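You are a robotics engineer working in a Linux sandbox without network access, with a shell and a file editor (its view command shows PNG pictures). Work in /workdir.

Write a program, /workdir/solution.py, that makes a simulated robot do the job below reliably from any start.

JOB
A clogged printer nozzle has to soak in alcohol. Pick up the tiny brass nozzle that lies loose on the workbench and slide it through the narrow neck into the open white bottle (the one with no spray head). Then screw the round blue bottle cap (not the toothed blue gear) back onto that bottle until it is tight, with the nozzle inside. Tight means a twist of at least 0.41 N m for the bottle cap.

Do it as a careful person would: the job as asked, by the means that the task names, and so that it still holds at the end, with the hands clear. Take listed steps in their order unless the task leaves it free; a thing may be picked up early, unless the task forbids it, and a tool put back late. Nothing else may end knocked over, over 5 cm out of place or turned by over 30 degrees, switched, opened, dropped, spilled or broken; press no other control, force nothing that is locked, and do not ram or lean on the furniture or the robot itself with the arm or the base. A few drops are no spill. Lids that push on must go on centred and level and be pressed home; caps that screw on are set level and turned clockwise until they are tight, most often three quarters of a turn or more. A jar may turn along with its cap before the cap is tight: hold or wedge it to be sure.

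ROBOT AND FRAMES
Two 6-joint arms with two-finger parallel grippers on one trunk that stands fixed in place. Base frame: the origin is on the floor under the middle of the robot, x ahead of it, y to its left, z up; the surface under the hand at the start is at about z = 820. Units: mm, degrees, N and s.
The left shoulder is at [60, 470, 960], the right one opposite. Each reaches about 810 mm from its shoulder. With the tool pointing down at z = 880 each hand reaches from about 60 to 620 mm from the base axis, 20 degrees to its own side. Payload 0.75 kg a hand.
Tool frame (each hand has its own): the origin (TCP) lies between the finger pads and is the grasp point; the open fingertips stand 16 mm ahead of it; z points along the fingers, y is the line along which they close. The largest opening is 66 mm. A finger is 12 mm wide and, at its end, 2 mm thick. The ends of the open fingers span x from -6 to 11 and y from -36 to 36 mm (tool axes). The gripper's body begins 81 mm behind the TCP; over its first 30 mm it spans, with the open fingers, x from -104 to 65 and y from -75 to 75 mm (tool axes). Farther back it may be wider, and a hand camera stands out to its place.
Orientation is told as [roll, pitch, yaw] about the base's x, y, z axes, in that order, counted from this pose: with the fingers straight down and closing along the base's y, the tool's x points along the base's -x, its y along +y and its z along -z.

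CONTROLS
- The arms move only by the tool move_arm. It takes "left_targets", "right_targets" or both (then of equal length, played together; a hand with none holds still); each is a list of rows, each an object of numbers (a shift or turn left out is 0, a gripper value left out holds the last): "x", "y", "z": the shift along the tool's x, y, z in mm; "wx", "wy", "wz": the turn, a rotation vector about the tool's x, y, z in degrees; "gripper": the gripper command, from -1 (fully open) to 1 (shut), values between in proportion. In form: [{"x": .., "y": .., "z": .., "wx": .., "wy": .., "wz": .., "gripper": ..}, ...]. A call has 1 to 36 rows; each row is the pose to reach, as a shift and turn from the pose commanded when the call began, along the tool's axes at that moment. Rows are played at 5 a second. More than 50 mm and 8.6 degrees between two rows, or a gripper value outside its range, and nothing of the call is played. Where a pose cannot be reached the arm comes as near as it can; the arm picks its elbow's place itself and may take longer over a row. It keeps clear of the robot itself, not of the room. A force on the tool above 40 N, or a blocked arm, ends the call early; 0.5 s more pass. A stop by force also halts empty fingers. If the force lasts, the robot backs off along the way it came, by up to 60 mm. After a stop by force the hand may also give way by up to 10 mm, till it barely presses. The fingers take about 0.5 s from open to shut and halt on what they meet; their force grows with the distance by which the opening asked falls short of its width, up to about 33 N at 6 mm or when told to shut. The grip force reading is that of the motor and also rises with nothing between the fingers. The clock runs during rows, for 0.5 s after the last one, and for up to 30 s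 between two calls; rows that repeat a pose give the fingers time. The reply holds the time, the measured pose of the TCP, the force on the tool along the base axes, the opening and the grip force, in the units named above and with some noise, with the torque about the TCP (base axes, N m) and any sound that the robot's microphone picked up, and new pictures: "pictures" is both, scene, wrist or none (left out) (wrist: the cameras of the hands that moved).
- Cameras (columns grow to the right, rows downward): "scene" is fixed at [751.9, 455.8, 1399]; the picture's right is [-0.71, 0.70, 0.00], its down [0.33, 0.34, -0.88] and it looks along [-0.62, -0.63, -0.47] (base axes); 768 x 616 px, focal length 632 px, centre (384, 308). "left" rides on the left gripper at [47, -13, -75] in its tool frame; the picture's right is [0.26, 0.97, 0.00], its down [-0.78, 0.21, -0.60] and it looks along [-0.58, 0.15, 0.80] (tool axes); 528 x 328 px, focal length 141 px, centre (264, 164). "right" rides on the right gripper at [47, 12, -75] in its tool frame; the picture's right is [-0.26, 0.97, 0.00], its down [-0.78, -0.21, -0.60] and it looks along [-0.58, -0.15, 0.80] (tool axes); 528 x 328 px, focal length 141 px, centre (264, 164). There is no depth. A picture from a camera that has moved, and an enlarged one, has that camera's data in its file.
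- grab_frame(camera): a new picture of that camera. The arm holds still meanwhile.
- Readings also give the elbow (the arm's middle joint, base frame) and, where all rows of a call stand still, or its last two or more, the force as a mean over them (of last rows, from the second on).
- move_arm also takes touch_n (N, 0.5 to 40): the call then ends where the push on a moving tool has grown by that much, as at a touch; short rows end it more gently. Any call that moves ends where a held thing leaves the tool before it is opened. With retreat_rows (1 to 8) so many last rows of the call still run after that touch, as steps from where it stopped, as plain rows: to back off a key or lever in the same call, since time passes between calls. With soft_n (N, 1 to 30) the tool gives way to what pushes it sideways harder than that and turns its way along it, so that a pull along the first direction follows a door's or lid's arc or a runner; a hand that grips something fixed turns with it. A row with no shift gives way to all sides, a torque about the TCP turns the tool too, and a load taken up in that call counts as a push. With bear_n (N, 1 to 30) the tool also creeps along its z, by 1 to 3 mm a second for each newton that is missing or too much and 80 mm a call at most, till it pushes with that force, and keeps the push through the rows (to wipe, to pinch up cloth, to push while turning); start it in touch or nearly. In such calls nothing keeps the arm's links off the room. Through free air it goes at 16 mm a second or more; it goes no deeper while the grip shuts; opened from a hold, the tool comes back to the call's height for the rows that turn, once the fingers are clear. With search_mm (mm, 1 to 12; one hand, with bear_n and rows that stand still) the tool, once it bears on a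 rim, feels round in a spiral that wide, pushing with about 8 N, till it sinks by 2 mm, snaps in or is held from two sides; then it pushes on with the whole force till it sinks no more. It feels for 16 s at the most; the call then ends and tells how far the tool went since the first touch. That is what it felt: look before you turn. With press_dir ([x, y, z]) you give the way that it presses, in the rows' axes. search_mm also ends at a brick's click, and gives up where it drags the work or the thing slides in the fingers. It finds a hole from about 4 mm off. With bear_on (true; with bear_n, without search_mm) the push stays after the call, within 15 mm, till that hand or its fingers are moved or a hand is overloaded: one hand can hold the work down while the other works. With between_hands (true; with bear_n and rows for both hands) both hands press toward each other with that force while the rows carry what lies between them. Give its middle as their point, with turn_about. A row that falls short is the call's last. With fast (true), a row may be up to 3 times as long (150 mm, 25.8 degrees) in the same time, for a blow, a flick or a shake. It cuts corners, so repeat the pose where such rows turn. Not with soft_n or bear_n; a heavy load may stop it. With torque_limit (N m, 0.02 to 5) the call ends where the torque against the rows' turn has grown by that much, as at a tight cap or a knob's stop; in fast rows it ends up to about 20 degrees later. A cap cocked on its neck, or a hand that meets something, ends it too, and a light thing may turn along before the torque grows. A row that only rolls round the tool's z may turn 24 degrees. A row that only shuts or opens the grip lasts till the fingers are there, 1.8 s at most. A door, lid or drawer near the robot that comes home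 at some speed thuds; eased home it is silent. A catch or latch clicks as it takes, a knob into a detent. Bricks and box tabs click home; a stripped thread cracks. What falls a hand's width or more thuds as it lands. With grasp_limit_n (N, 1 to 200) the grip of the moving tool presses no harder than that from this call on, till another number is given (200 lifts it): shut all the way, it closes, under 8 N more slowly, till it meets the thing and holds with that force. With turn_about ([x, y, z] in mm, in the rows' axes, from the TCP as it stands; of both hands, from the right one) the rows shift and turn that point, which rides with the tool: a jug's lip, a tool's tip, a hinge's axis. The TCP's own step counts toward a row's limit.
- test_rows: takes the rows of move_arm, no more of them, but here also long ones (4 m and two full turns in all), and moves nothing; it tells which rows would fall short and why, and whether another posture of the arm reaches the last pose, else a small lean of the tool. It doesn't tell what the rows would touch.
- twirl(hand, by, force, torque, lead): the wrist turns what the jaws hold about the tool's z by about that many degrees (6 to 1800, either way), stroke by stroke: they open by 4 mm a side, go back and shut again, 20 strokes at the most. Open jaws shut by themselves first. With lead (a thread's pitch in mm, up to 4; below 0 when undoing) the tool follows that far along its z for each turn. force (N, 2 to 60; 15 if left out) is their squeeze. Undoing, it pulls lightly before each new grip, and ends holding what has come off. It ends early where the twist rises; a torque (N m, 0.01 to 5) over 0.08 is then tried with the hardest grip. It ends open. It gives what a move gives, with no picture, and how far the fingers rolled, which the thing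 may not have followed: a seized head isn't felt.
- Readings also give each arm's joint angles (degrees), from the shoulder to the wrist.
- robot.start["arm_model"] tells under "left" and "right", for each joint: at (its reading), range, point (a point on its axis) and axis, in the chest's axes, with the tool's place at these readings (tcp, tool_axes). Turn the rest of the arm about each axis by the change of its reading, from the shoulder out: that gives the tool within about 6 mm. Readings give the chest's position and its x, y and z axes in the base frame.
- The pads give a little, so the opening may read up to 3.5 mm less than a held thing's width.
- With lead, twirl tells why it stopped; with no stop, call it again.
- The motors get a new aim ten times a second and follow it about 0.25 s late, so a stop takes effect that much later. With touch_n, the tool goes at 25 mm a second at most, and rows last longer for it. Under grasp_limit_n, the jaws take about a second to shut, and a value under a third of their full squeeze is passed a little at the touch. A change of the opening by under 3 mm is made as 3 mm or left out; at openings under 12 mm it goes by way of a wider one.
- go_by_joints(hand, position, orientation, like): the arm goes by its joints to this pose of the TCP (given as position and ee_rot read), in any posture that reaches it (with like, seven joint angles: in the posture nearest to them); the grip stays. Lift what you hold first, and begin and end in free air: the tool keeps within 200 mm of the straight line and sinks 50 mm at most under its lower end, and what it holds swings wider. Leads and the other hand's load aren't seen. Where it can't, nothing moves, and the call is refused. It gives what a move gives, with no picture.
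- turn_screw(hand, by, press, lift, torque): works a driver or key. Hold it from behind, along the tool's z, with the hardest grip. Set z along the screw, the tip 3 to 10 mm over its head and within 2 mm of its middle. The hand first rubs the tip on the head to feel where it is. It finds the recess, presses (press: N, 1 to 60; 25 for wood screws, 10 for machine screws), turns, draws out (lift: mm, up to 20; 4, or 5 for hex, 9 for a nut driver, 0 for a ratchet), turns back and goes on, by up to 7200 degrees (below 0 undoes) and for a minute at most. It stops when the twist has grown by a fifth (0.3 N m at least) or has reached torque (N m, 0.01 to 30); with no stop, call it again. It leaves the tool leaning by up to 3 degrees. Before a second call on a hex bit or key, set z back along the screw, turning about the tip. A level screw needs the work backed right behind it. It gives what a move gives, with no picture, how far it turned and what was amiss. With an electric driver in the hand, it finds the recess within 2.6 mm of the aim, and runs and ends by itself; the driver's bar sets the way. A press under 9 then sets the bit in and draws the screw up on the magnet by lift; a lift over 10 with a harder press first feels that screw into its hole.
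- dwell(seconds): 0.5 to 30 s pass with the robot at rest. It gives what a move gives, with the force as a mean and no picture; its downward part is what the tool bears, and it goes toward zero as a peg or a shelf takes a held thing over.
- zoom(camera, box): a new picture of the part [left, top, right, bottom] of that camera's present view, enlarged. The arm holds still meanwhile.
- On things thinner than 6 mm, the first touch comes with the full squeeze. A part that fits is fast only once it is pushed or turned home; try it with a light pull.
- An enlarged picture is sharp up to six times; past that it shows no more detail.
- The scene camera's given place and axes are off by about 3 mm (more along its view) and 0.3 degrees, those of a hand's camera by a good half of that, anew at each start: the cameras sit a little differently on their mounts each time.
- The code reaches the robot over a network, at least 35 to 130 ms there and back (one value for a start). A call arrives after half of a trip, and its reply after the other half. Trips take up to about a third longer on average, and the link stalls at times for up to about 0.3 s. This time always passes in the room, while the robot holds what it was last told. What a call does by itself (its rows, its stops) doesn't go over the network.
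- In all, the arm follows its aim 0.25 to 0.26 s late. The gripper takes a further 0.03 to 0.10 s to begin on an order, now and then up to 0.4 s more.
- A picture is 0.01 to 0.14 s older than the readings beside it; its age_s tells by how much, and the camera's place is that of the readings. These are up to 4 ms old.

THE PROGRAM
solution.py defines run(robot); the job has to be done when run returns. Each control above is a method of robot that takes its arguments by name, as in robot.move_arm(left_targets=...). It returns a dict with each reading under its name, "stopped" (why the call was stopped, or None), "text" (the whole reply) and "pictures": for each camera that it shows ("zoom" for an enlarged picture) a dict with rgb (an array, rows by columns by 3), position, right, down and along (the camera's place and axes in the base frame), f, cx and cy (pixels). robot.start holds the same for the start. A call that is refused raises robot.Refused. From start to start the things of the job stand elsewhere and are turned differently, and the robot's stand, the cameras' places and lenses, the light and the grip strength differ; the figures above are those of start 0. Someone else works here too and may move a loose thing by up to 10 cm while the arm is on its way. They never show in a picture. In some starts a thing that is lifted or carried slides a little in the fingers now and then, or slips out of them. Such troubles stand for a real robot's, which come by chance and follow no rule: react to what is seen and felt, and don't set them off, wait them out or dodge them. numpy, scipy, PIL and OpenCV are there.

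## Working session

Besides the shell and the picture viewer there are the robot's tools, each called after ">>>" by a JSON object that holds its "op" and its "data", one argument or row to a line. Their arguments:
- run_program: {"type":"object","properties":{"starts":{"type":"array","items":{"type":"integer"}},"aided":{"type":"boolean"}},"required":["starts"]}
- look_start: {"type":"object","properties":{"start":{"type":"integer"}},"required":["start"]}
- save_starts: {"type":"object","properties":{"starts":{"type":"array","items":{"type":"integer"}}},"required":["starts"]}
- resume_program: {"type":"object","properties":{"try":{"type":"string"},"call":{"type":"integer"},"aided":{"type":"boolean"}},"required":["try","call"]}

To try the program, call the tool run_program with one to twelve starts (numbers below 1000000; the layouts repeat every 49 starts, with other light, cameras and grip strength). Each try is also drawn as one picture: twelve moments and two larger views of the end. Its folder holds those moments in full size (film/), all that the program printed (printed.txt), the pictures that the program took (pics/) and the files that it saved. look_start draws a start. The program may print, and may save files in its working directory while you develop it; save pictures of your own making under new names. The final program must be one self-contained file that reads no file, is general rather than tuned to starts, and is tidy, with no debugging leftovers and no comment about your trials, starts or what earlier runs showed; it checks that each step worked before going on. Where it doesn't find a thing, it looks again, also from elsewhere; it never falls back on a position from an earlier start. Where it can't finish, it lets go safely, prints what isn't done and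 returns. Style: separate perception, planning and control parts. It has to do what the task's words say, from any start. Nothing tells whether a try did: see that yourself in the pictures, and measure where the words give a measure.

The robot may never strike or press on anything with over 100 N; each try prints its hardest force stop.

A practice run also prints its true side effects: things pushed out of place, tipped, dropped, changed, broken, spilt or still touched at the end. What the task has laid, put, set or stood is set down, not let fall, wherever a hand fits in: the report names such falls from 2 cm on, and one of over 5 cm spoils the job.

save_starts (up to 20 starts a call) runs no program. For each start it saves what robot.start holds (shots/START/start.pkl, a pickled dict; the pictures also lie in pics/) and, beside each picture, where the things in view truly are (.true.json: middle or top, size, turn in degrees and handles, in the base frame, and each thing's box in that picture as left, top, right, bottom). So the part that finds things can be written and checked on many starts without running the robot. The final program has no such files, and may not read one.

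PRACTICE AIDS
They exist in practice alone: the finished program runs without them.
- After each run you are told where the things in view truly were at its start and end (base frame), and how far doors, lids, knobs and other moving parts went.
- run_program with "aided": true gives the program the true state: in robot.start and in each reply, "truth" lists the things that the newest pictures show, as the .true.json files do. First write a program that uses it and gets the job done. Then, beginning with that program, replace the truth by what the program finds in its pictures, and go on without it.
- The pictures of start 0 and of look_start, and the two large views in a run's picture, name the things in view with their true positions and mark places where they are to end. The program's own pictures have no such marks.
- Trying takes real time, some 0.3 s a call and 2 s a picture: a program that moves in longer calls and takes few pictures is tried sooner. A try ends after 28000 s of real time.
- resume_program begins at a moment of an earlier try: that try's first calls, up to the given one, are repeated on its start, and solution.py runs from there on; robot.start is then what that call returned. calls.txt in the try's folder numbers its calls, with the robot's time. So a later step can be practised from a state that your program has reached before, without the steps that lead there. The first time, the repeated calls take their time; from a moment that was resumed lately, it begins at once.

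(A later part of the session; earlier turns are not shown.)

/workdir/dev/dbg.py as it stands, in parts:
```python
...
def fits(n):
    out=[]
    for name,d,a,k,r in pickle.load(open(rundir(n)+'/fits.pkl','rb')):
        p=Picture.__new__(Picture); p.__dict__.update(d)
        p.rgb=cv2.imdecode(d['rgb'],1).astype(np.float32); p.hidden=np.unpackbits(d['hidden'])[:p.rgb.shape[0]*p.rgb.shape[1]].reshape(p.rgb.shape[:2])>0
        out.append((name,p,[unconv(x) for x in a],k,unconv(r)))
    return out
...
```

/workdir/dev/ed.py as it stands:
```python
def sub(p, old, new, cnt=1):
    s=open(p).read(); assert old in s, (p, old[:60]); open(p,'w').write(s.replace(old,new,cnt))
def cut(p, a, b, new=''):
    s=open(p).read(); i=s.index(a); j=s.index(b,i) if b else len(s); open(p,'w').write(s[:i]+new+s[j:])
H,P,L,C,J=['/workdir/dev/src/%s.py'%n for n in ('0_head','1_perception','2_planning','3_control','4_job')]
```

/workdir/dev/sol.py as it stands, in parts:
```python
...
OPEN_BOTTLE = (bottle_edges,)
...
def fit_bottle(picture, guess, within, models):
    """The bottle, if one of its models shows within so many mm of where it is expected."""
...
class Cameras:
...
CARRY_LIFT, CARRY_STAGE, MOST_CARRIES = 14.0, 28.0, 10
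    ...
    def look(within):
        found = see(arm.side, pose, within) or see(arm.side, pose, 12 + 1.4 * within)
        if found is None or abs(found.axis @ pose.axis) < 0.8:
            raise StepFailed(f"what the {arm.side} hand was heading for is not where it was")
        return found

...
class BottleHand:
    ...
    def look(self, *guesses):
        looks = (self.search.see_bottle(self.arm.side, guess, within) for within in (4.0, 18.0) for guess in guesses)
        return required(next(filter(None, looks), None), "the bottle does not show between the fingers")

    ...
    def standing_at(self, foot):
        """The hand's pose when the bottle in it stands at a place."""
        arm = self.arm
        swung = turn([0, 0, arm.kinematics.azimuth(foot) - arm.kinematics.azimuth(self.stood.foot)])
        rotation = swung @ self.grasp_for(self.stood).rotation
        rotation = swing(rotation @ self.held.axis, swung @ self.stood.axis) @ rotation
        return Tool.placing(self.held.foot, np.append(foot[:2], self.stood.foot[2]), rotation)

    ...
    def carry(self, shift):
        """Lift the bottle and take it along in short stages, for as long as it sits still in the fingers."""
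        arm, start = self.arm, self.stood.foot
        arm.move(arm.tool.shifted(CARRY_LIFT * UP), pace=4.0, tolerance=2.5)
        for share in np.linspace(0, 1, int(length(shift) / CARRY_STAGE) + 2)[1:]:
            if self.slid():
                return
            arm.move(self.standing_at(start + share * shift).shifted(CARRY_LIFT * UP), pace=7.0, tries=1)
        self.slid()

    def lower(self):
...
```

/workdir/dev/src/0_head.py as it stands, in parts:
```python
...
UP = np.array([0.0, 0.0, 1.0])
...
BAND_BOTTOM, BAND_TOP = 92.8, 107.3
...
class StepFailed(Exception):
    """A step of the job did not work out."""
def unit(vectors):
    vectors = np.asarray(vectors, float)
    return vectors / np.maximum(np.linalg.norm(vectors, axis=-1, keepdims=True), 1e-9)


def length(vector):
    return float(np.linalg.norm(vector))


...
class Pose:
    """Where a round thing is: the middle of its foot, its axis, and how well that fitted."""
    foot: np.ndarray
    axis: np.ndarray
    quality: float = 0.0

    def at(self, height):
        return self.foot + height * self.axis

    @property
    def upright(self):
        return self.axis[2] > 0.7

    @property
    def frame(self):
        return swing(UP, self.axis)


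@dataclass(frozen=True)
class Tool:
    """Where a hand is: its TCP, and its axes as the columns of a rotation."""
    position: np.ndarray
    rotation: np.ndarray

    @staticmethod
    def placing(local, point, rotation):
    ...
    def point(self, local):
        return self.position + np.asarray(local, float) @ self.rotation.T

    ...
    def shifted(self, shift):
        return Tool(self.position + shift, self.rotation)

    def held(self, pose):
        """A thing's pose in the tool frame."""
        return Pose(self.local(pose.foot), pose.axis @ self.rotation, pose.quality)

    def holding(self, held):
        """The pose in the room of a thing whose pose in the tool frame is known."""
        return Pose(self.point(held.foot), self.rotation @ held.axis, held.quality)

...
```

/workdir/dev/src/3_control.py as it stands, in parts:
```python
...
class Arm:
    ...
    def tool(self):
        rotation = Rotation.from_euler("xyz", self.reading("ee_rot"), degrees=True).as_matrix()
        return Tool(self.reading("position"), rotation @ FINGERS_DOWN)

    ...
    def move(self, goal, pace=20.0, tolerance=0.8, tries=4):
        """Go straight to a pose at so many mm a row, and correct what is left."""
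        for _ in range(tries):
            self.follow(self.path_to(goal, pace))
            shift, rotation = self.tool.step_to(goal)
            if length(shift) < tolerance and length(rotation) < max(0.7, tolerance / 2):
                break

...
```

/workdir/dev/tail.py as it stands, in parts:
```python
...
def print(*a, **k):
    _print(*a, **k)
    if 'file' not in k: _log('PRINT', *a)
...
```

```bash
cd /workdir/dev; cat > e5.py <<'E'
from ed import *
sub(J,'''    @property
    def below(self):
        """The bottle's pose if it stood on the bench under the hand."""
        return Pose(np.append(self.arm.tool.point(self.held.foot)[:2], self.stood.foot[2]), self.stood.axis)

    def slid(self):
        """Whether the bottle has slid or swung in the fingers since it was last looked at."""
        if self.arm.width < 50:
            raise StepFailed("the bottle slipped out of the fingers")
        before, self.held = self.held, self.arm.tool.held(self.look(self.arm.tool.holding(self.held), self.below))
        shift''','''    @property
    def below(self):
        """The bottle's pose if it stood on the bench under the hand."""
        return Pose(np.append(self.arm.tool.point(self.held.foot)[:2], self.stood.foot[2]), self.stood.axis)

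    def dragged(self, lag):
        """The bottle's pose if it had slid down onto the bench, and its foot had stayed behind the hand."""
        return Pose(self.below.foot - lag, unit(BAND_TOP * self.stood.axis + lag))

    def slid(self, stage):
        """Whether the bottle has slid or swung in the fingers during a stage of its way."""
        if self.arm.width < 50:
            raise StepFailed("the bottle slipped out of the fingers")
        seen = self.look(self.arm.tool.holding(self.held), *(self.dragged(share * stage) for share in (0, 0.5, 1)))
        before, self.held = self.held, self.arm.tool.held(seen)
        shift''')
sub(J,'''        arm, start = self.arm, self.stood.foot
        arm.move(arm.tool.shifted(CARRY_LIFT * UP), pace=4.0, tolerance=2.5)
        for share in np.linspace(0, 1, int(length(shift) / CARRY_STAGE) + 2)[1:]:
            if self.slid():
                return
            arm.move(self.standing_at(start + share * shift).shifted(CARRY_LIFT * UP), pace=7.0, tries=1)
        self.slid()
''','''        arm, start, stages = self.arm, self.stood.foot, int(length(shift) / CARRY_STAGE) + 1
        stage = shift / stages
        arm.move(arm.tool.shifted(CARRY_LIFT * UP), pace=4.0, tolerance=2.5)
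        for count in range(1, stages + 1):
            if self.slid(stage):
                return
            arm.move(self.standing_at(start + count * stage).shifted(CARRY_LIFT * UP), pace=7.0, tries=1)
        self.slid(stage)
''')
E
python e5.py; grep -n "BAND_TOP\b" src/0_head.py; grep -n "slid\|below" tail.py; ./build.sh
cat > t10.py <<'E'
from dbg import *
F=fits('39_159')
stage=np.array([-1.2,100.2,0])/4
for i in (33,35):
    n,p,a,k,r=F[i]
    g=a[0]
    for s in (0,0.5,1):
        lag=s*stage
        g2=Pose(g.foot-lag,unit(BAND_TOP*g.axis+lag))
        for w in (4,18):
            b=fit_bottle(p,g2,w,OPEN_BOTTLE); print(i,s,w,b and (b.foot,np.degrees(b.axis),b.quality))
E
python t10.py; cat src/3_control.py | sed -n 1,260p
```

```text
27:BAND_BOTTOM, BAND_TOP = 92.8, 107.3
62:                (PinchingHand, 'approach pick put_down'), (NozzleHand, 'slide_into_bottle'), (CapHand, 'seat release grip_on_neck tighten take_off check_seat'),
82:_wrap(BottleHand, 'slid', extra=lambda a, k, r: _log('  slid', r, _fmt(a[0].held)))
33 0 4 None
33 0 18 None
33 0.5 4 (array([485.91,  -1.78, 827.85]), array([-4.75,  1.14, 57.09]), 0.8666666666666667)
33 0.5 18 (array([485.9 ,  -1.78, 827.85]), array([-4.74,  1.14, 57.09]), 0.8666666666666667)
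33 1 4 (array([486.17,  -2.09, 827.37]), array([-5.  ,  1.36, 57.06]), 0.6176470588235294)
33 1 18 (array([485.88,  -1.77, 827.84]), array([-4.73,  1.13, 57.09]), 0.8476190476190476)
35 0 4 None
35 0 18 None
35 0.5 4 (array([486.41,  -2.21, 827.97]), array([-4.97,  1.36, 57.06]), 0.8679245283018868)
35 0.5 18 (array([486.41,  -2.23, 827.99]), array([-4.97,  1.38, 57.06]), 0.8679245283018868)
35 1 4 (array([487.96,  -2.78, 826.73]), array([-6.09,  1.81, 56.94]), 0.5238095238095238)
35 1 18 (array([486.7 ,  -2.53, 828.11]), array([-5.11,  1.54, 57.05]), 0.8611111111111112)
# ======================================================================================
# Control
# ======================================================================================

class Link:
    """The robot, its latest readings, and how many thuds it has heard."""

    def __init__(self, robot):
        self.robot, self.readings, self.thuds = robot, robot.start, 0

    def call(self, control, **arguments):
        try:
            reply = getattr(self.robot, control)(**arguments)
        except self.robot.Refused as refusal:
            raise StepFailed(f"{control} was refused: {refusal}") from refusal
        if "left_position" in reply:
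            self.readings = reply
        self.thuds += reply["text"].count("thud")
        return reply


class Arm:
    """Moves one soft arm precisely.

    Each joint comes to rest short of its aim by its friction (PLAY) and by a sag that depends on
    posture and load. Aims are given with both added, and the sag is learnt from each free move.
    """
    PLAY = np.array([0.2, 1.0, 0.38, 0.3, 0.3, 0.3])
    DEADBAND = np.array([0.04, 0.04, 0.06, 0.12, 0.12, 0.2])

    def __init__(self, link, side):
        self.link, self.side = link, side
        self.kinematics = Kinematics(link.readings, side)
        self.waiting = rest_pose(self.kinematics, Picture(link.readings["pictures"]["scene"]))
        self.commanded = self.tool
        self.sag = np.array([0.0, -0.6, -0.15, 0.0, 0.0, 0.0])

    def reading(self, name):
        return np.array(self.link.readings[f"{self.side}_{name}"], float)

    @property
    def tool(self):
        rotation = Rotation.from_euler("xyz", self.reading("ee_rot"), degrees=True).as_matrix()
        return Tool(self.reading("position"), rotation @ FINGERS_DOWN)

    @property
    def joints(self):
        return self.kinematics.inverse(self.tool)

    @property
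    def width(self):
        return float(self.reading("width"))

    def send(self, rows, **options):
        """Play rows; gives the reason if they were stopped."""
        reply = self.link.call("move_arm", **{f"{self.side}_targets": rows}, **options)
        if reply["stopped"]:
            self.commanded = self.tool
        return reply["stopped"]

    def command(self, aims, **options):
        """Command a chain of poses; gives the reason if they were stopped."""
        chain = []
        for goal in aims:
            chain += straight_line((chain or [self.commanded])[-1], goal, 45.0, 8.0)
        for first in range(0, len(chain), 20):
            steps = [np.concatenate(self.commanded.step_to(goal)) for goal in chain[first:first + 20]]
            self.commanded = chain[first + len(steps) - 1]
            rows = [dict(zip(("x", "y", "z", "wx", "wy", "wz"), step.tolist())) for step in steps]
            stopped = self.send(rows, **options)
            if stopped:
                return stopped
        return None

    def follow(self, path, learn=True, last_sag=None):
        """Go through these joint angles. Nothing is learnt from a move that may touch something."""
        start, last_sag = self.joints, self.sag if last_sag is None else last_sag
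        steps = np.diff([start, *path], axis=0)
        headings = np.sign(steps) * (np.abs(steps).sum(axis=0) > self.DEADBAND)
        sags, self.sag = np.linspace(self.sag, last_sag, len(path) + 1), last_sag
        aims = np.array([start, *path]) + sags + self.PLAY * np.vstack([headings[0], headings])
        stopped = self.command([self.kinematics.forward(joints) for joints in (*aims, aims[-1])])
        if stopped:
            raise StepFailed(f"the {self.side} arm was stopped: {stopped}")
        if learn:
            gains = np.where(np.abs(path[-1] - start) > 3, 0.8, 0.5) * np.abs(headings[-1])
            self.sag = self.sag + gains * np.clip(path[-1] - self.joints, -2, 2)

    def path_to(self, goal, pace):
        if self.kinematics.stretch(goal) > 0.995:
            raise StepFailed(f"the {self.side} arm cannot reach that far")
        return [self.kinematics.inverse(tool) for tool in straight_line(self.tool, goal, pace, 6.0)]

    def move(self, goal, pace=20.0, tolerance=0.8, tries=4):
        """Go straight to a pose at so many mm a row, and correct what is left."""
        for _ in range(tries):
            self.follow(self.path_to(goal, pace))
            shift, rotation = self.tool.step_to(goal)
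            if length(shift) < tolerance and length(rotation) < max(0.7, tolerance / 2):
                break

    def press(self, goal, pace=3.0, last_sag=None):
        """Aim once for a pose that may lie beyond a contact; with last_sag, a load is handed over on the way."""
        self.follow(self.path_to(goal, pace), False, last_sag)

    def sink(self, goal, axis):
        """Get onto the line through a pose with the first small step, and press on along it; no joint turns back."""
        height = (self.tool.position - goal.position) @ axis
        gaps = np.linspace(height, 0, int(abs(height) / 1.5) + 2)[1:]
        self.follow([self.kinematics.inverse(goal.shifted(gap * axis)) for gap in gaps], False)

    def relax(self):
        """Stop pushing: aim every joint at where it stands."""
        self.follow([self.joints], False)

    def swing_to(self, goal):
        """Go to a pose by the joints; both ends must be high up. The wrist is bent over from the waiting pose."""
        start, end = self.joints, self.kinematics.inverse(goal)
        if start[4] * end[4] > 0:
            rows = int(max(length(goal.position - self.tool.position) / 30, np.abs(end - start).max() / 6)) + 1
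            self.follow(np.linspace(start, end, rows + 1)[1:])
            return
        if start[4] > 0:
            self.rest()
        orientation = Rotation.from_matrix(goal.rotation @ FINGERS_DOWN).as_euler("xyz", degrees=True)
        reply = self.link.call("go_by_joints", hand=self.side, position=goal.position.tolist(),
                               orientation=orientation.tolist(), like=np.insert(end, 2, 0).tolist())
        self.commanded = self.tool if reply["stopped"] else goal
        if reply["stopped"]:
            raise StepFailed(f"the {self.side} arm was stopped: {reply['stopped']}")

    def rise(self):
        above = self.kinematics.raised(self.tool)
        if length(above.position - self.tool.position) > 8:
            self.move(above, tries=1)

    def hover(self, goal):
        """Go up and across, to well above a pose."""
        self.rise()
        self.swing_to(self.kinematics.raised(goal))

    def descend(self, goal):
        self.move(goal, tolerance=2.0, tries=3)

    def travel(self, goal):
        self.hover(goal)
        self.descend(goal)

    def rest(self):
        """Go out of the way of the other arm and of the cameras' view."""
        if length(self.waiting.position - self.tool.position) > 30:
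            self.travel(self.waiting)

    def grip(self, opening):
        """Set the fingers to an opening; 0 shuts them with full force. Gives the width they reach."""
        self.send([{"gripper": 1 - 2 * opening / FULL_OPENING}] * 3)
        return self.width

    def roll(self, angle, sink=0.0, **options):
        """Turn about the tool's z, clockwise seen from behind, while going a little along it."""
        count = int(abs(angle) / (5 if angle > 0 else 20)) + 1
        rows = [{"wz": float(angle * share), "z": float(sink * share)} for share in np.linspace(0, 1, count + 1)[1:]]
        self.commanded = Tool(self.commanded.point([0, 0, sink]), self.commanded.rotation @ turn([0, 0, angle]))
        return self.send(rows + rows[-1:] * 2, **options)

    @property
    def roll_angle(self):
        """How far the last joint is turned clockwise from its middle."""
        return float(self.kinematics.sense * self.joints[5])

    @property
    def twist(self):
        """The torque against a clockwise turn, in N m."""
        return float(-self.reading("moment") @ self.tool.rotation[:, 2])


def straight_line(start, goal, pace, turn_pace):
    """Evenly spaced poses from just after one pose up to another."""
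    shift, rotation = start.step_to(goal)
    count = int(max(length(shift) / pace, length(rotation) / turn_pace)) + 1
    return [Tool(start.point(shift * share), start.rotation @ turn(rotation * share))
            for share in np.linspace(0, 1, count + 1)[1:]]


class Cameras:
    """Takes pictures. A hand's camera is tied to its fingertips, so it sees things in that arm's own terms."""

    def __init__(self, link, arms):
        self.link, self.arms = link, {arm.side: arm for arm in arms}
        self.first = {name: Picture(data) for name, data in link.readings["pictures"].items()}
        self.mounts = {side: (arm.tool.local(self.first[side].eye), self.first[side].axes @ arm.tool.rotation)
                       for side, arm in self.arms.items()}
        self.corrections = {}

    def lens(self, camera):
        first = self.first[camera]
        if camera not in self.arms:
            return first
        tool, (eye, axes) = self.arms[camera].tool, self.mounts[camera]
        eye = tool.point(eye + self.corrections.get(camera, 0.0))
        return Lens(eye, axes @ tool.rotation.T, first.focal, first.centre, first.size)

    def picture(self, camera, box=None):
        """The camera's whole view, or a part of it enlarged."""
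        if box is None:
            data = self.link.call("grab_frame", camera=camera)["pictures"][camera]
        else:
            data = self.link.call("zoom", camera=camera, box=[int(edge) for edge in box])["pictures"]["zoom"]
        picture, arm = Picture(data, self.first[camera].cast, self.lens(camera)), self.arms.get(camera)
        if arm:
            picture.hide_fingers(arm.tool, arm.width, 1.0 if camera in self.corrections else 3.0)
        return picture

    def close_up(self, camera, points):
        """An enlarged picture that takes in these points, as far as the camera sees them."""
        lens = self.lens(camera)
        pixels = np.clip(lens.project(points), 0, lens.size)
        share = np.clip((np.ptp(pixels, axis=0) / lens.size).max(), 1 / 6, 1)
        if share > 0.9:
            return self.picture(camera)
        size = np.round(lens.size * share)
        corner = np.clip(np.round((pixels.min(axis=0) + pixels.max(axis=0) - size) / 2), 0, lens.size - size)
        return self.picture(camera, np.r_[corner, corner + size])

    def tiles(self, camera):
        """Enlarged pictures of the parts of a camera's view that show the bench."""
        lens = self.lens(camera)
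        bench = lens.project(grid_on_bench(WORK_AREA, 20.0))
        size = lens.size // 3
        for corner in product(*(np.linspace(0, whole - part, 4) for whole, part in zip(lens.size, size))):
            corner = np.round(corner)
            if np.all((bench > corner) & (bench < corner + size), axis=1).sum() > 20:
                yield self.picture(camera, np.r_[corner, corner + size])

    def calibrate(self, arm):
        """Find where a hand's camera truly sits; the fingers must be apart, with a light ground behind."""
        if arm.side in self.corrections:
            return
        tips = np.vstack([finger_corners(arm.width, side)[:4] for side in (-1, 1)])
        around_tips = np.vstack([tips + [8, 0, 5], tips * [1, 1.6, -0.3] - [8, 0, 0]])
        picture = self.close_up(arm.side, arm.tool.point(around_tips))
        offset = camera_offset(picture, arm.tool, arm.width)
        if offset is not None:
            self.corrections[arm.side] = offset @ arm.tool.rotation
```

>>> {"op": "run_program", "data": {
  "starts": [159,162,163,164,165,166,167,168]
}}

```text
start 159: the program ran to its end; ended at 332 s after 249 calls; force stops 0; side effects: none; picture: runs/040_start159/film.png
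truly, at the start (base frame, mm): brass nozzle middle [339.0, 130.0, 830.0], turned -121.0 degrees; alcohol bottle middle [474.0, -49.0, 909.0], turned -106.0 degrees; bottle cap middle [360.0, -70.0, 828.0], turned -90.0 degrees; spray bottle trigger middle [593.0, 100.0, 1000.0], turned to -0.0 degrees (shut 0.0, open 20.0); test cube middle [465.0, 270.0, 830.0], turned -90.0 degrees; alcohol spray bottle middle [600.0, 70.0, 932.0], turned -76.0 degrees
truly, at the end (base frame, mm): alcohol bottle middle [473.0, -58.0, 909.0], turned -107.0 degrees; lamp head middle [544.0, -560.0, 977.0], turned to -0.0 degrees (shut 0.0, open 60.0); bottle cap middle [473.0, -58.0, 994.0], turned 135.0 degrees; caliper slider middle [539.0, 531.0, 830.0], slid to -0.0 (shut 0.0, open 130.0); lamp neck middle [549.0, -680.0, 986.0], turned to -0.1 degrees (shut 0.0, open 50.0); spray bottle trigger middle [593.0, 100.0, 1000.0], turned to -0.0 degrees (shut 0.0, open 20.0); lamp plug middle [658.0, -325.0, 867.0], turned -90.0 degrees; digital caliper middle [604.0, 523.0, 823.0], turned 0.0 degrees; printer plug middle [658.0, -210.0, 867.0], turned -90.0 degrees
truly, parts that move: spray bottle trigger turns from 0 (shut) to 20 (open) degrees: -0 at the start, -0 to -0 on the way, -0 at the end; lamp head turns from 0 (shut) to 60 (open) degrees: -0 at the start, -0 to -0 on the way, -0 at the end; caliper slider slides from 0 (shut) to 130 (open) mm: -0 at the start, -0 to -0 on the way, -0 at the end; lamp neck turns from 0 (shut) to 50 (open) degrees: -0.1 at the start, -0.1 to -0.1 on the way, -0.1 at the end
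The nozzle is in the bottle, and the cap is on tight.

start 162: the program ran to its end; ended at 269 s after 219 calls; force stops 0; side effects: none; picture: runs/040_start162/film.png
truly, at the start (base frame, mm): brass nozzle middle [284.0, 257.0, 830.0], turned -141.0 degrees; alcohol bottle middle [412.0, 21.0, 909.0], turned -178.0 degrees; lamp head middle [544.0, -660.0, 977.0], turned to -0.0 degrees (shut 0.0, open 60.0); test cube middle [380.0, 325.0, 830.0], turned -90.0 degrees; spray bottle trigger middle [593.0, 0.0, 1000.0], turned to -0.0 degrees (shut 0.0, open 20.0); lamp neck middle [549.0, -780.0, 986.0], turned to -0.1 degrees (shut 0.0, open 50.0); sanding block middle [560.0, 195.0, 835.0], turned 22.0 degrees; bottle cap middle [360.0, -170.0, 828.0], turned -90.0 degrees
truly, at the end (base frame, mm): alcohol bottle middle [410.0, 22.0, 909.0], turned -179.0 degrees; test cube middle [380.0, 325.0, 830.0], turned -90.0 degrees; lamp head middle [544.0, -660.0, 977.0], turned to -0.0 degrees (shut 0.0, open 60.0); printed panel middle [575.0, 325.0, 830.0], turned -97.0 degrees; filament curl middle [530.0, 510.0, 827.0], turned 150.0 degrees; bottle cap middle [410.0, 22.0, 994.0], turned -173.0 degrees; digital caliper middle [604.0, 424.0, 823.0], turned 0.0 degrees; lamp plug middle [658.0, -425.0, 867.0], turned -90.0 degrees; printer plug middle [658.0, -310.0, 867.0], turned -90.0 degrees; sanding block middle [560.0, 195.0, 835.0], turned 22.0 degrees; dryer plug middle [658.0, -195.0, 867.0], turned -90.0 degrees; paint brush middle [600.0, 580.0, 828.0], turned -14.0 degrees
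truly, parts that move: lamp head turns from 0 (shut) to 60 (open) degrees: -0 at the start, -0 to -0 on the way, -0 at the end; spray bottle trigger turns from 0 (shut) to 20 (open) degrees: -0 at the start, -0 to -0 on the way, -0 at the end; lamp neck turns from 0 (shut) to 50 (open) degrees: -0.1 at the start, -0.1 to -0.1 on the way, -0.1 at the end; caliper slider slides from 0 (shut) to 130 (open) mm: -0 at the start, -0 to -0 on the way, -0 at the end
The nozzle is in the bottle, and the cap is on tight.

start 163: the program ran to its end; ended at 255 s after 215 calls; force stops 0; side effects: none; picture: runs/040_start163/film.png
truly, at the start (base frame, mm): brass nozzle middle [267.0, 93.0, 830.0], turned 6.0 degrees; alcohol bottle middle [430.0, 72.0, 909.0], turned 19.0 degrees; lamp head middle [544.0, -560.0, 977.0], turned to -0.0 degrees (shut 0.0, open 60.0); spray bottle trigger middle [593.0, 100.0, 1000.0], turned to -0.0 degrees (shut 0.0, open 20.0); lamp neck middle [549.0, -680.0, 986.0], turned to -0.1 degrees (shut 0.0, open 50.0); test cube middle [328.0, 270.0, 830.0], turned -90.0 degrees; alcohol spray bottle middle [600.0, 70.0, 932.0], turned -76.0 degrees; bottle cap middle [360.0, -70.0, 828.0], turned -90.0 degrees
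truly, at the end (base frame, mm): alcohol bottle middle [433.0, 70.0, 909.0], turned 20.0 degrees; lamp head middle [544.0, -560.0, 977.0], turned to -0.0 degrees (shut 0.0, open 60.0); test cube middle [328.0, 270.0, 830.0], turned -90.0 degrees; bottle cap middle [433.0, 70.0, 994.0], turned -151.0 degrees; lamp neck middle [549.0, -680.0, 986.0], turned to -0.1 degrees (shut 0.0, open 50.0); sanding block middle [560.0, 295.0, 835.0], turned 22.0 degrees; lamp plug middle [658.0, -325.0, 867.0], turned -90.0 degrees; spray bottle trigger middle [593.0, 100.0, 1000.0], turned to -0.0 degrees (shut 0.0, open 20.0); sponge middle [585.0, 185.0, 836.0]; printer plug middle [658.0, -210.0, 867.0], turned -90.0 degrees
truly, parts that move: lamp head turns from 0 (shut) to 60 (open) degrees: -0 at the start, -0 to -0 on the way, -0 at the end; spray bottle trigger turns from 0 (shut) to 20 (open) degrees: -0 at the start, -0 to -0 on the way, -0 at the end; lamp neck turns from 0 (shut) to 50 (open) degrees: -0.1 at the start, -0.1 to -0.1 on the way, -0.1 at the end; caliper slider slides from 0 (shut) to 130 (open) mm: -0 at the start, -0 to -0 on the way, -0 at the end
The nozzle is in the bottle, and the cap is on tight.

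start 164: the program ran to its end; ended at 283 s after 216 calls; force stops 0; side effects: none; picture: runs/040_start164/film.png
truly, at the start (base frame, mm): brass nozzle middle [292.0, 45.0, 830.0], turned -174.0 degrees; alcohol bottle middle [431.0, -7.0, 909.0], turned 116.0 degrees; test cube middle [304.0, 170.0, 830.0], turned -90.0 degrees; bottle cap middle [410.0, -170.0, 828.0], turned -90.0 degrees; spray bottle trigger middle [643.0, 0.0, 1000.0], turned to -0.0 degrees (shut 0.0, open 20.0)
truly, at the end (base frame, mm): alcohol bottle middle [431.0, -8.0, 909.0], turned 109.0 degrees; test cube middle [304.0, 170.0, 830.0], turned -90.0 degrees; caliper slider middle [589.0, 431.0, 830.0], slid to -0.0 (shut 0.0, open 130.0); lamp head middle [594.0, -660.0, 977.0], turned to -0.0 degrees (shut 0.0, open 60.0); bottle cap middle [431.0, -8.0, 994.0], turned 179.0 degrees; filament curl middle [580.0, 510.0, 827.0], turned 150.0 degrees; printed panel middle [625.0, 325.0, 830.0], turned -97.0 degrees; digital caliper middle [654.0, 423.0, 823.0], turned 0.0 degrees; sanding block middle [610.0, 195.0, 835.0], turned 22.0 degrees; lamp plug middle [708.0, -425.0, 867.0], turned -90.0 degrees; printer plug middle [708.0, -310.0, 867.0], turned -90.0 degrees
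truly, parts that move: spray bottle trigger turns from 0 (shut) to 20 (open) degrees: -0 at the start, -0 to -0 on the way, -0 at the end; lamp head turns from 0 (shut) to 60 (open) degrees: -0 at the start, -0 to -0 on the way, -0 at the end; caliper slider slides from 0 (shut) to 130 (open) mm: -0 at the start, -0 to -0 on the way, -0 at the end
The nozzle is in the bottle, and the cap is on tight.

start 165: the program ran to its end; ended at 322 s after 242 calls; force stops 0; side effects: none; picture: runs/040_start165/film.png
truly, at the start (base frame, mm): brass nozzle middle [473.0, 333.0, 830.0], turned 162.0 degrees; alcohol bottle middle [356.0, 73.0, 909.0], turned 89.0 degrees; lamp head middle [544.0, -610.0, 977.0], turned to -0.0 degrees (shut 0.0, open 60.0); spray bottle trigger middle [593.0, 50.0, 1000.0], turned to -0.0 degrees (shut 0.0, open 20.0); lamp neck middle [549.0, -730.0, 986.0], turned to -0.1 degrees (shut 0.0, open 50.0); test cube middle [380.0, 372.0, 830.0], turned -90.0 degrees; sanding block middle [560.0, 245.0, 835.0], turned 22.0 degrees
truly, at the end (base frame, mm): alcohol bottle middle [359.0, 70.0, 909.0], turned 91.0 degrees; test cube middle [380.0, 372.0, 830.0], turned -90.0 degrees; bottle cap middle [359.0, 70.0, 994.0], turned -180.0 degrees; lamp head middle [544.0, -610.0, 977.0], turned to -0.0 degrees (shut 0.0, open 60.0); caliper slider middle [539.0, 481.0, 830.0], slid to -0.0 (shut 0.0, open 130.0); printed panel middle [575.0, 375.0, 830.0], turned -97.0 degrees; sanding block middle [560.0, 245.0, 835.0], turned 22.0 degrees; lamp plug middle [658.0, -375.0, 867.0], turned -90.0 degrees; filament curl middle [530.0, 560.0, 827.0], turned 150.0 degrees; digital caliper middle [604.0, 474.0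, 823.0], turned 0.0 degrees; printer plug middle [658.0, -260.0, 867.0], turned -90.0 degrees; lamp neck middle [549.0, -730.0, 986.0], turned to -0.1 degrees (shut 0.0, open 50.0); spray bottle trigger middle [593.0, 50.0, 1000.0], turned to -0.0 degrees (shut 0.0, open 20.0); filament curl middle [645.0, 300.0, 827.0], turned -90.0 degrees
truly, parts that move: lamp head turns from 0 (shut) to 60 (open) degrees: -0 at the start, -0 to -0 on the way, -0 at the end; spray bottle trigger turns from 0 (shut) to 20 (open) degrees: -0 at the start, -0 to -0 on the way, -0 at the end; lamp neck turns from 0 (shut) to 50 (open) degrees: -0.1 at the start, -0.1 to -0.1 on the way, -0.1 at the end; caliper slider slides from 0 (shut) to 130 (open) mm: -0 at the start, -0 to -0 on the way, -0 at the end
The nozzle is in the bottle, and the cap is on tight.

start 166: the program ran to its end; ended at 290 s after 224 calls; force stops 0; side effects: none; picture: runs/040_start166/film.png
truly, at the start (base frame, mm): brass nozzle middle [387.0, 159.0, 830.0], turned 5.0 degrees; alcohol bottle middle [527.0, -26.0, 909.0], turned -72.0 degrees; test cube middle [369.0, 220.0, 830.0], turned -90.0 degrees; lamp head middle [644.0, -610.0, 977.0], turned to -0.0 degrees (shut 0.0, open 60.0)
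truly, at the end (base frame, mm): alcohol bottle middle [530.0, -23.0, 909.0], turned -72.0 degrees; test cube middle [369.0, 220.0, 830.0], turned -90.0 degrees; lamp head middle [644.0, -610.0, 977.0], turned to -0.0 degrees (shut 0.0, open 60.0); bottle cap middle [530.0, -23.0, 994.0], turned 103.0 degrees; caliper slider middle [639.0, 481.0, 830.0], slid to -0.0 (shut 0.0, open 130.0); printed panel middle [675.0, 375.0, 830.0], turned -97.0 degrees
truly, parts that move: lamp head turns from 0 (shut) to 60 (open) degrees: -0 at the start, -0 to -0 on the way, -0 at the end; spray bottle trigger turns from 0 (shut) to 20 (open) degrees: -0 at the start, -0 to -0 on the way, -0 at the end; caliper slider slides from 0 (shut) to 130 (open) mm: -0 at the start, -0 to -0 on the way, -0 at the end
The nozzle is in the bottle, and the cap is on tight.

start 167: the program ran to its end; ended at 271 s after 211 calls; force stops 0; side effects: none; picture: runs/040_start167/film.png
truly, at the start (base frame, mm): brass nozzle middle [337.0, 278.0, 830.0], turned 157.0 degrees; alcohol bottle middle [329.0, 53.0, 909.0], turned -74.0 degrees; lamp head middle [544.0, -560.0, 977.0], turned to -0.0 degrees (shut 0.0, open 60.0); spray bottle trigger middle [593.0, 100.0, 1000.0], turned to -0.0 degrees (shut 0.0, open 20.0); lamp neck middle [549.0, -680.0, 986.0], turned to -0.1 degrees (shut 0.0, open 50.0); test cube middle [380.0, 313.0, 830.0], turned -90.0 degrees; alcohol spray bottle middle [600.0, 70.0, 932.0], turned -76.0 degrees; bottle cap middle [360.0, -70.0, 828.0], turned -90.0 degrees
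truly, at the end (base frame, mm): alcohol bottle middle [328.0, 54.0, 909.0], turned -76.0 degrees; test cube middle [380.0, 313.0, 830.0], turned -90.0 degrees; lamp head middle [544.0, -560.0, 977.0], turned to -0.0 degrees (shut 0.0, open 60.0); bottle cap middle [328.0, 54.0, 994.0], turned -94.0 degrees; sanding block middle [560.0, 295.0, 835.0], turned 22.0 degrees; printed panel middle [575.0, 425.0, 830.0], turned -97.0 degrees; caliper slider middle [539.0, 531.0, 830.0], slid to -0.0 (shut 0.0, open 130.0); lamp neck middle [549.0, -680.0, 986.0], turned to -0.1 degrees (shut 0.0, open 50.0); lamp plug middle [658.0, -325.0, 867.0], turned -90.0 degrees; digital caliper middle [604.0, 524.0, 823.0], turned 0.0 degrees; filament curl middle [530.0, 610.0, 827.0], turned 150.0 degrees; sponge middle [585.0, 185.0, 836.0]; printer plug middle [658.0, -210.0, 867.0], turned -90.0 degrees
truly, parts that move: lamp head turns from 0 (shut) to 60 (open) degrees: -0 at the start, -0 to -0 on the way, -0 at the end; spray bottle trigger turns from 0 (shut) to 20 (open) degrees: -0 at the start, -0 to -0 on the way, -0 at the end; lamp neck turns from 0 (shut) to 50 (open) degrees: -0.1 at the start, -0.1 to -0.1 on the way, -0.1 at the end; caliper slider slides from 0 (shut) to 130 (open) mm: -0 at the start, -0 to -0 on the way, -0 at the end
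The nozzle is in the bottle, and the cap is on tight.

start 168: the program ran to its end; ended at 268 s after 219 calls; force stops 0; side effects: none; picture: runs/040_start168/film.png
truly, at the start (base frame, mm): brass nozzle middle [290.0, 273.0, 830.0], turned 81.0 degrees; alcohol bottle middle [500.0, -20.0, 909.0], turned -154.0 degrees; lamp head middle [544.0, -610.0, 977.0], turned to -0.0 degrees (shut 0.0, open 60.0); spray bottle trigger middle [593.0, 50.0, 1000.0], turned to -0.0 degrees (shut 0.0, open 20.0); test cube middle [380.0, 277.0, 830.0], turned -90.0 degrees; sanding block middle [560.0, 245.0, 835.0], turned 22.0 degrees; alcohol spray bottle middle [600.0, 20.0, 932.0], turned -76.0 degrees; sponge middle [585.0, 135.0, 836.0]
truly, at the end (base frame, mm): alcohol bottle middle [501.0, -23.0, 909.0], turned -154.0 degrees; test cube middle [380.0, 277.0, 830.0], turned -90.0 degrees; lamp head middle [544.0, -610.0, 977.0], turned to -0.0 degrees (shut 0.0, open 60.0); caliper slider middle [539.0, 481.0, 830.0], slid to -0.0 (shut 0.0, open 130.0); printed panel middle [575.0, 375.0, 830.0], turned -97.0 degrees; sanding block middle [560.0, 245.0, 835.0], turned 22.0 degrees; filament curl middle [530.0, 560.0, 827.0], turned 150.0 degrees; lamp plug middle [658.0, -375.0, 867.0], turned -90.0 degrees; bottle cap middle [501.0, -23.0, 994.0], turned 136.0 degrees; printer plug middle [658.0, -260.0, 867.0], turned -90.0 degrees; lamp neck middle [549.0, -730.0, 986.0], turned to -0.1 degrees (shut 0.0, open 50.0); spray bottle trigger middle [593.0, 50.0, 1000.0], turned to -0.0 degrees (shut 0.0, open 20.0)
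truly, parts that move: lamp head turns from 0 (shut) to 60 (open) degrees: -0 at the start, -0 to -0 on the way, -0 at the end; spray bottle trigger turns from 0 (shut) to 20 (open) degrees: -0 at the start, -0 to -0 on the way, -0 at the end; caliper slider slides from 0 (shut) to 130 (open) mm: -0 at the start, -0 to -0 on the way, -0 at the end; lamp neck turns from 0 (shut) to 50 (open) degrees: -0.1 at the start, -0.1 to -0.1 on the way, -0.1 at the end
The nozzle is in the bottle, and the cap is on tight.
```

```bash
cd /workdir; grep -n "slid True\|!!" runs/040_start*/log.txt | cut -c1-190; echo; sed -n '/c91\]/,/c104\]/p' runs/040_start159/log.txt | cut -c1-170; for d in runs/040_start*; do echo $d; grep "roll " $d/log.txt | tail -3 | cut -c1-75; done
```

```text
runs/040_start162/log.txt:229:[231.8 c195]        slid True Pose([113.2  -0.4   5. ] [-56.8  -0.   -7.7] q0.80)
runs/040_start164/log.txt:212:[237.8 c187]        slid True Pose([126.   -6.6   7.8] [-56.9   3.2  -5.9] q0.85)
runs/040_start165/log.txt:124:[146.3 c126]        slid True Pose([123.4  -1.    6.6] [-57.1   0.4  -4.8] q0.81)
runs/040_start165/log.txt:139:[162.9 c139]        slid True Pose([107.8  -0.3   6.6] [-56.7   0.   -8.5] q0.75)
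runs/040_start165/log.txt:226:[274.0 c212]        slid True Pose([125.5  -1.3  -0.1] [-57.1   0.4  -4.4] q0.79)
runs/040_start167/log.txt:120:[131.8 c118]        slid True Pose([122.4   0.4   3.1] [-57.1  -0.1  -4.7] q0.87)

[107.9 c91]            move l to [475.2  43.4 946.9] err [-0.2 -0.7  3. ] rot 0.4 w 61.0 q [ 47.  29. 109.   5. -44. -13.]
[107.9 c92]          = fit_bottle #33 hand Pose([483.6  59.3 843. ] [-7.  -6.  56.6] q0.85) moved [0. 0. 0.]
[107.9 c92]            slid False Pose([108.5  -0.6   3.6] [-57.    0.6  -5.6] q0.85)
[107.9 c92]        > set_down
[111.6 c93]            move l to [475.6  42.3 928.9] err [ 0.6 -0.7  4.3] rot 0.7 w 61.0 q [ 47.  32. 109.   5. -47. -13.]
[114.1 c95]            grip l 66.0 -> 65.9 force 0.1
[114.1 c96]          = fit_bottle #34 hand Pose([484.9  58.3 826.5] [-7.1 -6.2 56.5] q0.87) moved [ 0.6 -1.5  0.5]
[114.1 c96]        > leave
[115.5 c97]            grip l 66.0 -> 65.9 force 0.0
[119.4 c98]            move l to [ 476.5   41.5 1015. ] err [ 0.9  1.2 -5. ] rot 0.8 w 65.9 q [ 47.  22. 107.   7. -34. -16.]
[121.0 c99]            move l to [ 433.8   83.6 1010. ] err [0.8 0.2 1.1] rot 0.2 w 65.9 q [ 47.  13. 121.   7. -39. -16.]
[123.1 c100]            move l to [ 434.6   83.8 1101.5] err [-0.3  1.3 -1.8] rot 0.7 w 65.9 q [ 47.   2. 115.  11. -22. -21.]
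[128.7 c103]            move l to [ 335.9  380.5 1125. ] err [ 1.2  0.  -0.5] rot 0.3 w 65.9 q [ 18. -15.  94.  -0.  96.  -0.]
[128.7 c103]        > find_bottle
[128.7 c104]          = fit_bottle #35 scene Pose([474.5  44.8 815.7] [-0.3 -0.2 57.3] q0.89) moved [ 1.5  2.7 -4.3]
runs/040_start159
[270.6 c214]        roll 20.0 at 69 twist 0.08 Tool([ 366.  -102.1 1006.7] 
[272.6 c215]        roll 20.0 at 89 twist 0.07 Tool([ 366.3 -102.6 1006.3] 
[275.8 c216]        roll 20.0 at 107 twist 0.64 Tool([ 366.1 -102.7 1006. ]
runs/040_start162
[196.4 c170]        roll 20.0 at 89 twist 0.09 Tool([ 347.6  -94.8 1004.4] 
[199.6 c171]        roll 20.0 at 107 twist 0.63 Tool([ 346.6  -95.4 1004. ]
[200.9 c172]        roll 5.0 at 112 twist 0.76 Tool([ 346.2  -95.3 1003.9] 
runs/040_start163
[197.6 c176]        roll 20.0 at 66 twist 0.14 Tool([ 328.7  -78.  1014.6] 
[199.5 c177]        roll 20.0 at 86 twist 0.07 Tool([ 329.1  -78.8 1014.2] 
[202.7 c178]        roll 20.0 at 104 twist 0.67 Tool([ 328.6  -79.7 1013.9]
runs/040_start164
[206.3 c166]        roll 20.0 at 87 twist 0.07 Tool([ 338.3 -101.5 1008.8] 
[209.5 c167]        roll 20.0 at 105 twist 0.58 Tool([ 337.4 -101.8 1008.8]
[211.0 c168]        roll 5.0 at 109 twist 0.75 Tool([ 337.2 -101.6 1008.7] 
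runs/040_start165
[248.7 c196]        roll 5.0 at 113 twist 0.29 Tool([ 310.6  -57.6 1004.7] 
[250.1 c197]        roll 5.0 at 117 twist 0.50 Tool([ 310.6  -57.6 1004.6] 
[251.6 c198]        roll 5.0 at 122 twist 0.64 Tool([ 310.2  -58.1 1004.2] 
runs/040_start166
[226.6 c183]        roll 20.0 at 70 twist 0.06 Tool([ 412.2 -151.4 1005.4] 
[228.5 c184]        roll 20.0 at 90 twist 0.05 Tool([ 411.8 -151.9 1005.1] 
[231.7 c185]        roll 20.0 at 108 twist 0.63 Tool([ 411.3 -152.3 1004.9]
runs/040_start167
[211.6 c173]        roll 20.0 at 87 twist 0.05 Tool([ 301.7  -77.3 1004.4] 
[214.8 c174]        roll 20.0 at 106 twist 0.57 Tool([ 300.9  -77.1 1004. ]
[216.3 c175]        roll 5.0 at 110 twist 0.69 Tool([ 300.5  -76.8 1004. ] 
runs/040_start168
[208.6 c179]        roll 20.0 at 88 twist 0.10 Tool([ 392.7 -126.9 1005.7] 
[211.7 c180]        roll 20.0 at 105 twist 0.63 Tool([ 392.8 -127.  1005.6]
[213.1 c181]        roll 5.0 at 110 twist 0.76 Tool([ 392.7 -127.  1005.6] 
```

```bash
cd /workdir; cp -r dev/src dev/src_bak_040; cp dev/sol.py solution.py; python -m py_compile solution.py && echo compiles; wc -l solution.py; grep -n "open(\|pickle\|imwrite\|imread\|np.load\|np.save\|truth\|os\.\|sys\." solution.py; grep -n -i "start [0-9]\|trial\|debug\|TODO\|run [0-9]" solution.py; awk 'length>120' solution.py | wc -l; sed -n 1,75p solution.py; tail -12 solution.py
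python - <<'E'
import ast,re
src=open('/workdir/solution.py').read(); t=ast.parse(src)
names=[]
for n in ast.walk(t):
    if isinstance(n,(ast.FunctionDef,ast.ClassDef)): names.append(n.name)
for n in t.body:
    if isinstance(n,ast.Assign):
        for x in ast.walk(n.targets[0]):
            if isinstance(x,ast.Name): names.append(x.id)
    if isinstance(n,(ast.Import,ast.ImportFrom)): names+= [a.asname or a.name for a in n.names]
print('used once:',[n for n in set(names) if len(re.findall(r'\b'+n+r'\b',src))<2])
E
```

```text
compiles
2026 solution.py
0
"""Put the brass nozzle into the alcohol bottle and screw the blue cap on tight.

The file has four parts: perception (pictures to poses), planning (postures and places),
control (moving the soft arms precisely) and the job itself. Units are mm, degrees and N.
"""
from dataclasses import dataclass, replace
from functools import partial
from itertools import islice, product

import cv2
import numpy as np
from scipy import ndimage
from scipy.optimize import least_squares
from scipy.spatial.transform import Rotation

UP = np.array([0.0, 0.0, 1.0])
BENCH_Z = 820.0
WORK_AREA = np.array([[190.0, -520.0], [760.0, 620.0]])

# Outlines of the things as (height, radius), from the foot up.
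BOTTLE_PROFILE = np.array([(0, 30), (4, 33), (40, 33.3), (100, 33.3), (120, 33.1), (124, 32.7), (128, 31.4),
                           (132, 29.2), (135, 27.1), (155, 13.7), (158, 13), (178, 13)])
CAP_PROFILE = np.array([(0, 16), (15, 16), (16, 15)])
NOZZLE_PROFILE = np.array([(0, 3), (14.5, 3), (14.5, 4.6), (18, 4.6), (18, 3.2), (21, 0.6)])
BOTTLE_HEIGHT, BOTTLE_RADIUS, MOUTH_RADIUS = 178.0, 33.3, 11.6
RING_HEIGHT, RING_RADIUS = 161.0, 16.0
BAND_BOTTOM, BAND_TOP = 92.8, 107.3
CAP_HEIGHT, CAP_RADIUS = 16.0, 16.0
CAP_SHOULDER_HEIGHT, CAP_SHOULDER_RADIUS = 15.7, 15.7
CAP_SEAT_DEPTH, CAP_TIGHT_DEPTH, THREAD_PITCH = 9.5, 12.3, 4.0
NOZZLE_MIDDLE, NOZZLE_LYING = 11.0, 3.7

# A finger's corners (tool axes, y counted outward from its pad): the tip first, then the root.
FINGER = np.array([(7, 0, 16), (-2.6, 0, 16), (7, 3.1, 16), (-2.6, 3.1, 16),
                   (18.6, 5.6, -40), (-22.7, 5.6, -40), (18.6, 26.5, -40), (-22.7, 26.5, -40)])
FULL_OPENING = 66.0


class StepFailed(Exception):
    """A step of the job did not work out."""


def unit(vectors):
    vectors = np.asarray(vectors, float)
    return vectors / np.maximum(np.linalg.norm(vectors, axis=-1, keepdims=True), 1e-9)


def length(vector):
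    return float(np.linalg.norm(vector))


def level(vector):
    """The horizontal part of a vector."""
    return np.asarray(vector, float) * [1, 1, 0]


def turn(rotation_vector):
    return Rotation.from_rotvec(np.asarray(rotation_vector, float), degrees=True).as_matrix()


def turn_of(matrix):
    return Rotation.from_matrix(matrix).as_rotvec(degrees=True)


def azimuth_of(vector):
    return float(np.degrees(np.arctan2(vector[1], vector[0])))


def angle_between(a, b):
    return float(np.degrees(np.arccos(np.clip(unit(a) @ unit(b), -1, 1))))


def swing(source, target):
    """The smallest turn that takes one direction into another."""
    return turn(unit(np.cross(source, target)) * angle_between(source, target))
        print(f"Not done: {missing}.")
        return False


def run(robot):
    job = Job(robot)
    done = (job.persist(job.put_nozzle_in, "the nozzle is not in the bottle, and the cap is not on")
            and job.persist(job.screw_cap_on, "the cap is not on tight"))
    job.persist(job.bottle_hand.put_back, "the bottle is not back in its place")
    job.persist(job.put_things_down, "a hand still holds something")
    if done:
        print("The nozzle is in the bottle, and the cap is on tight.")
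used once: []
```

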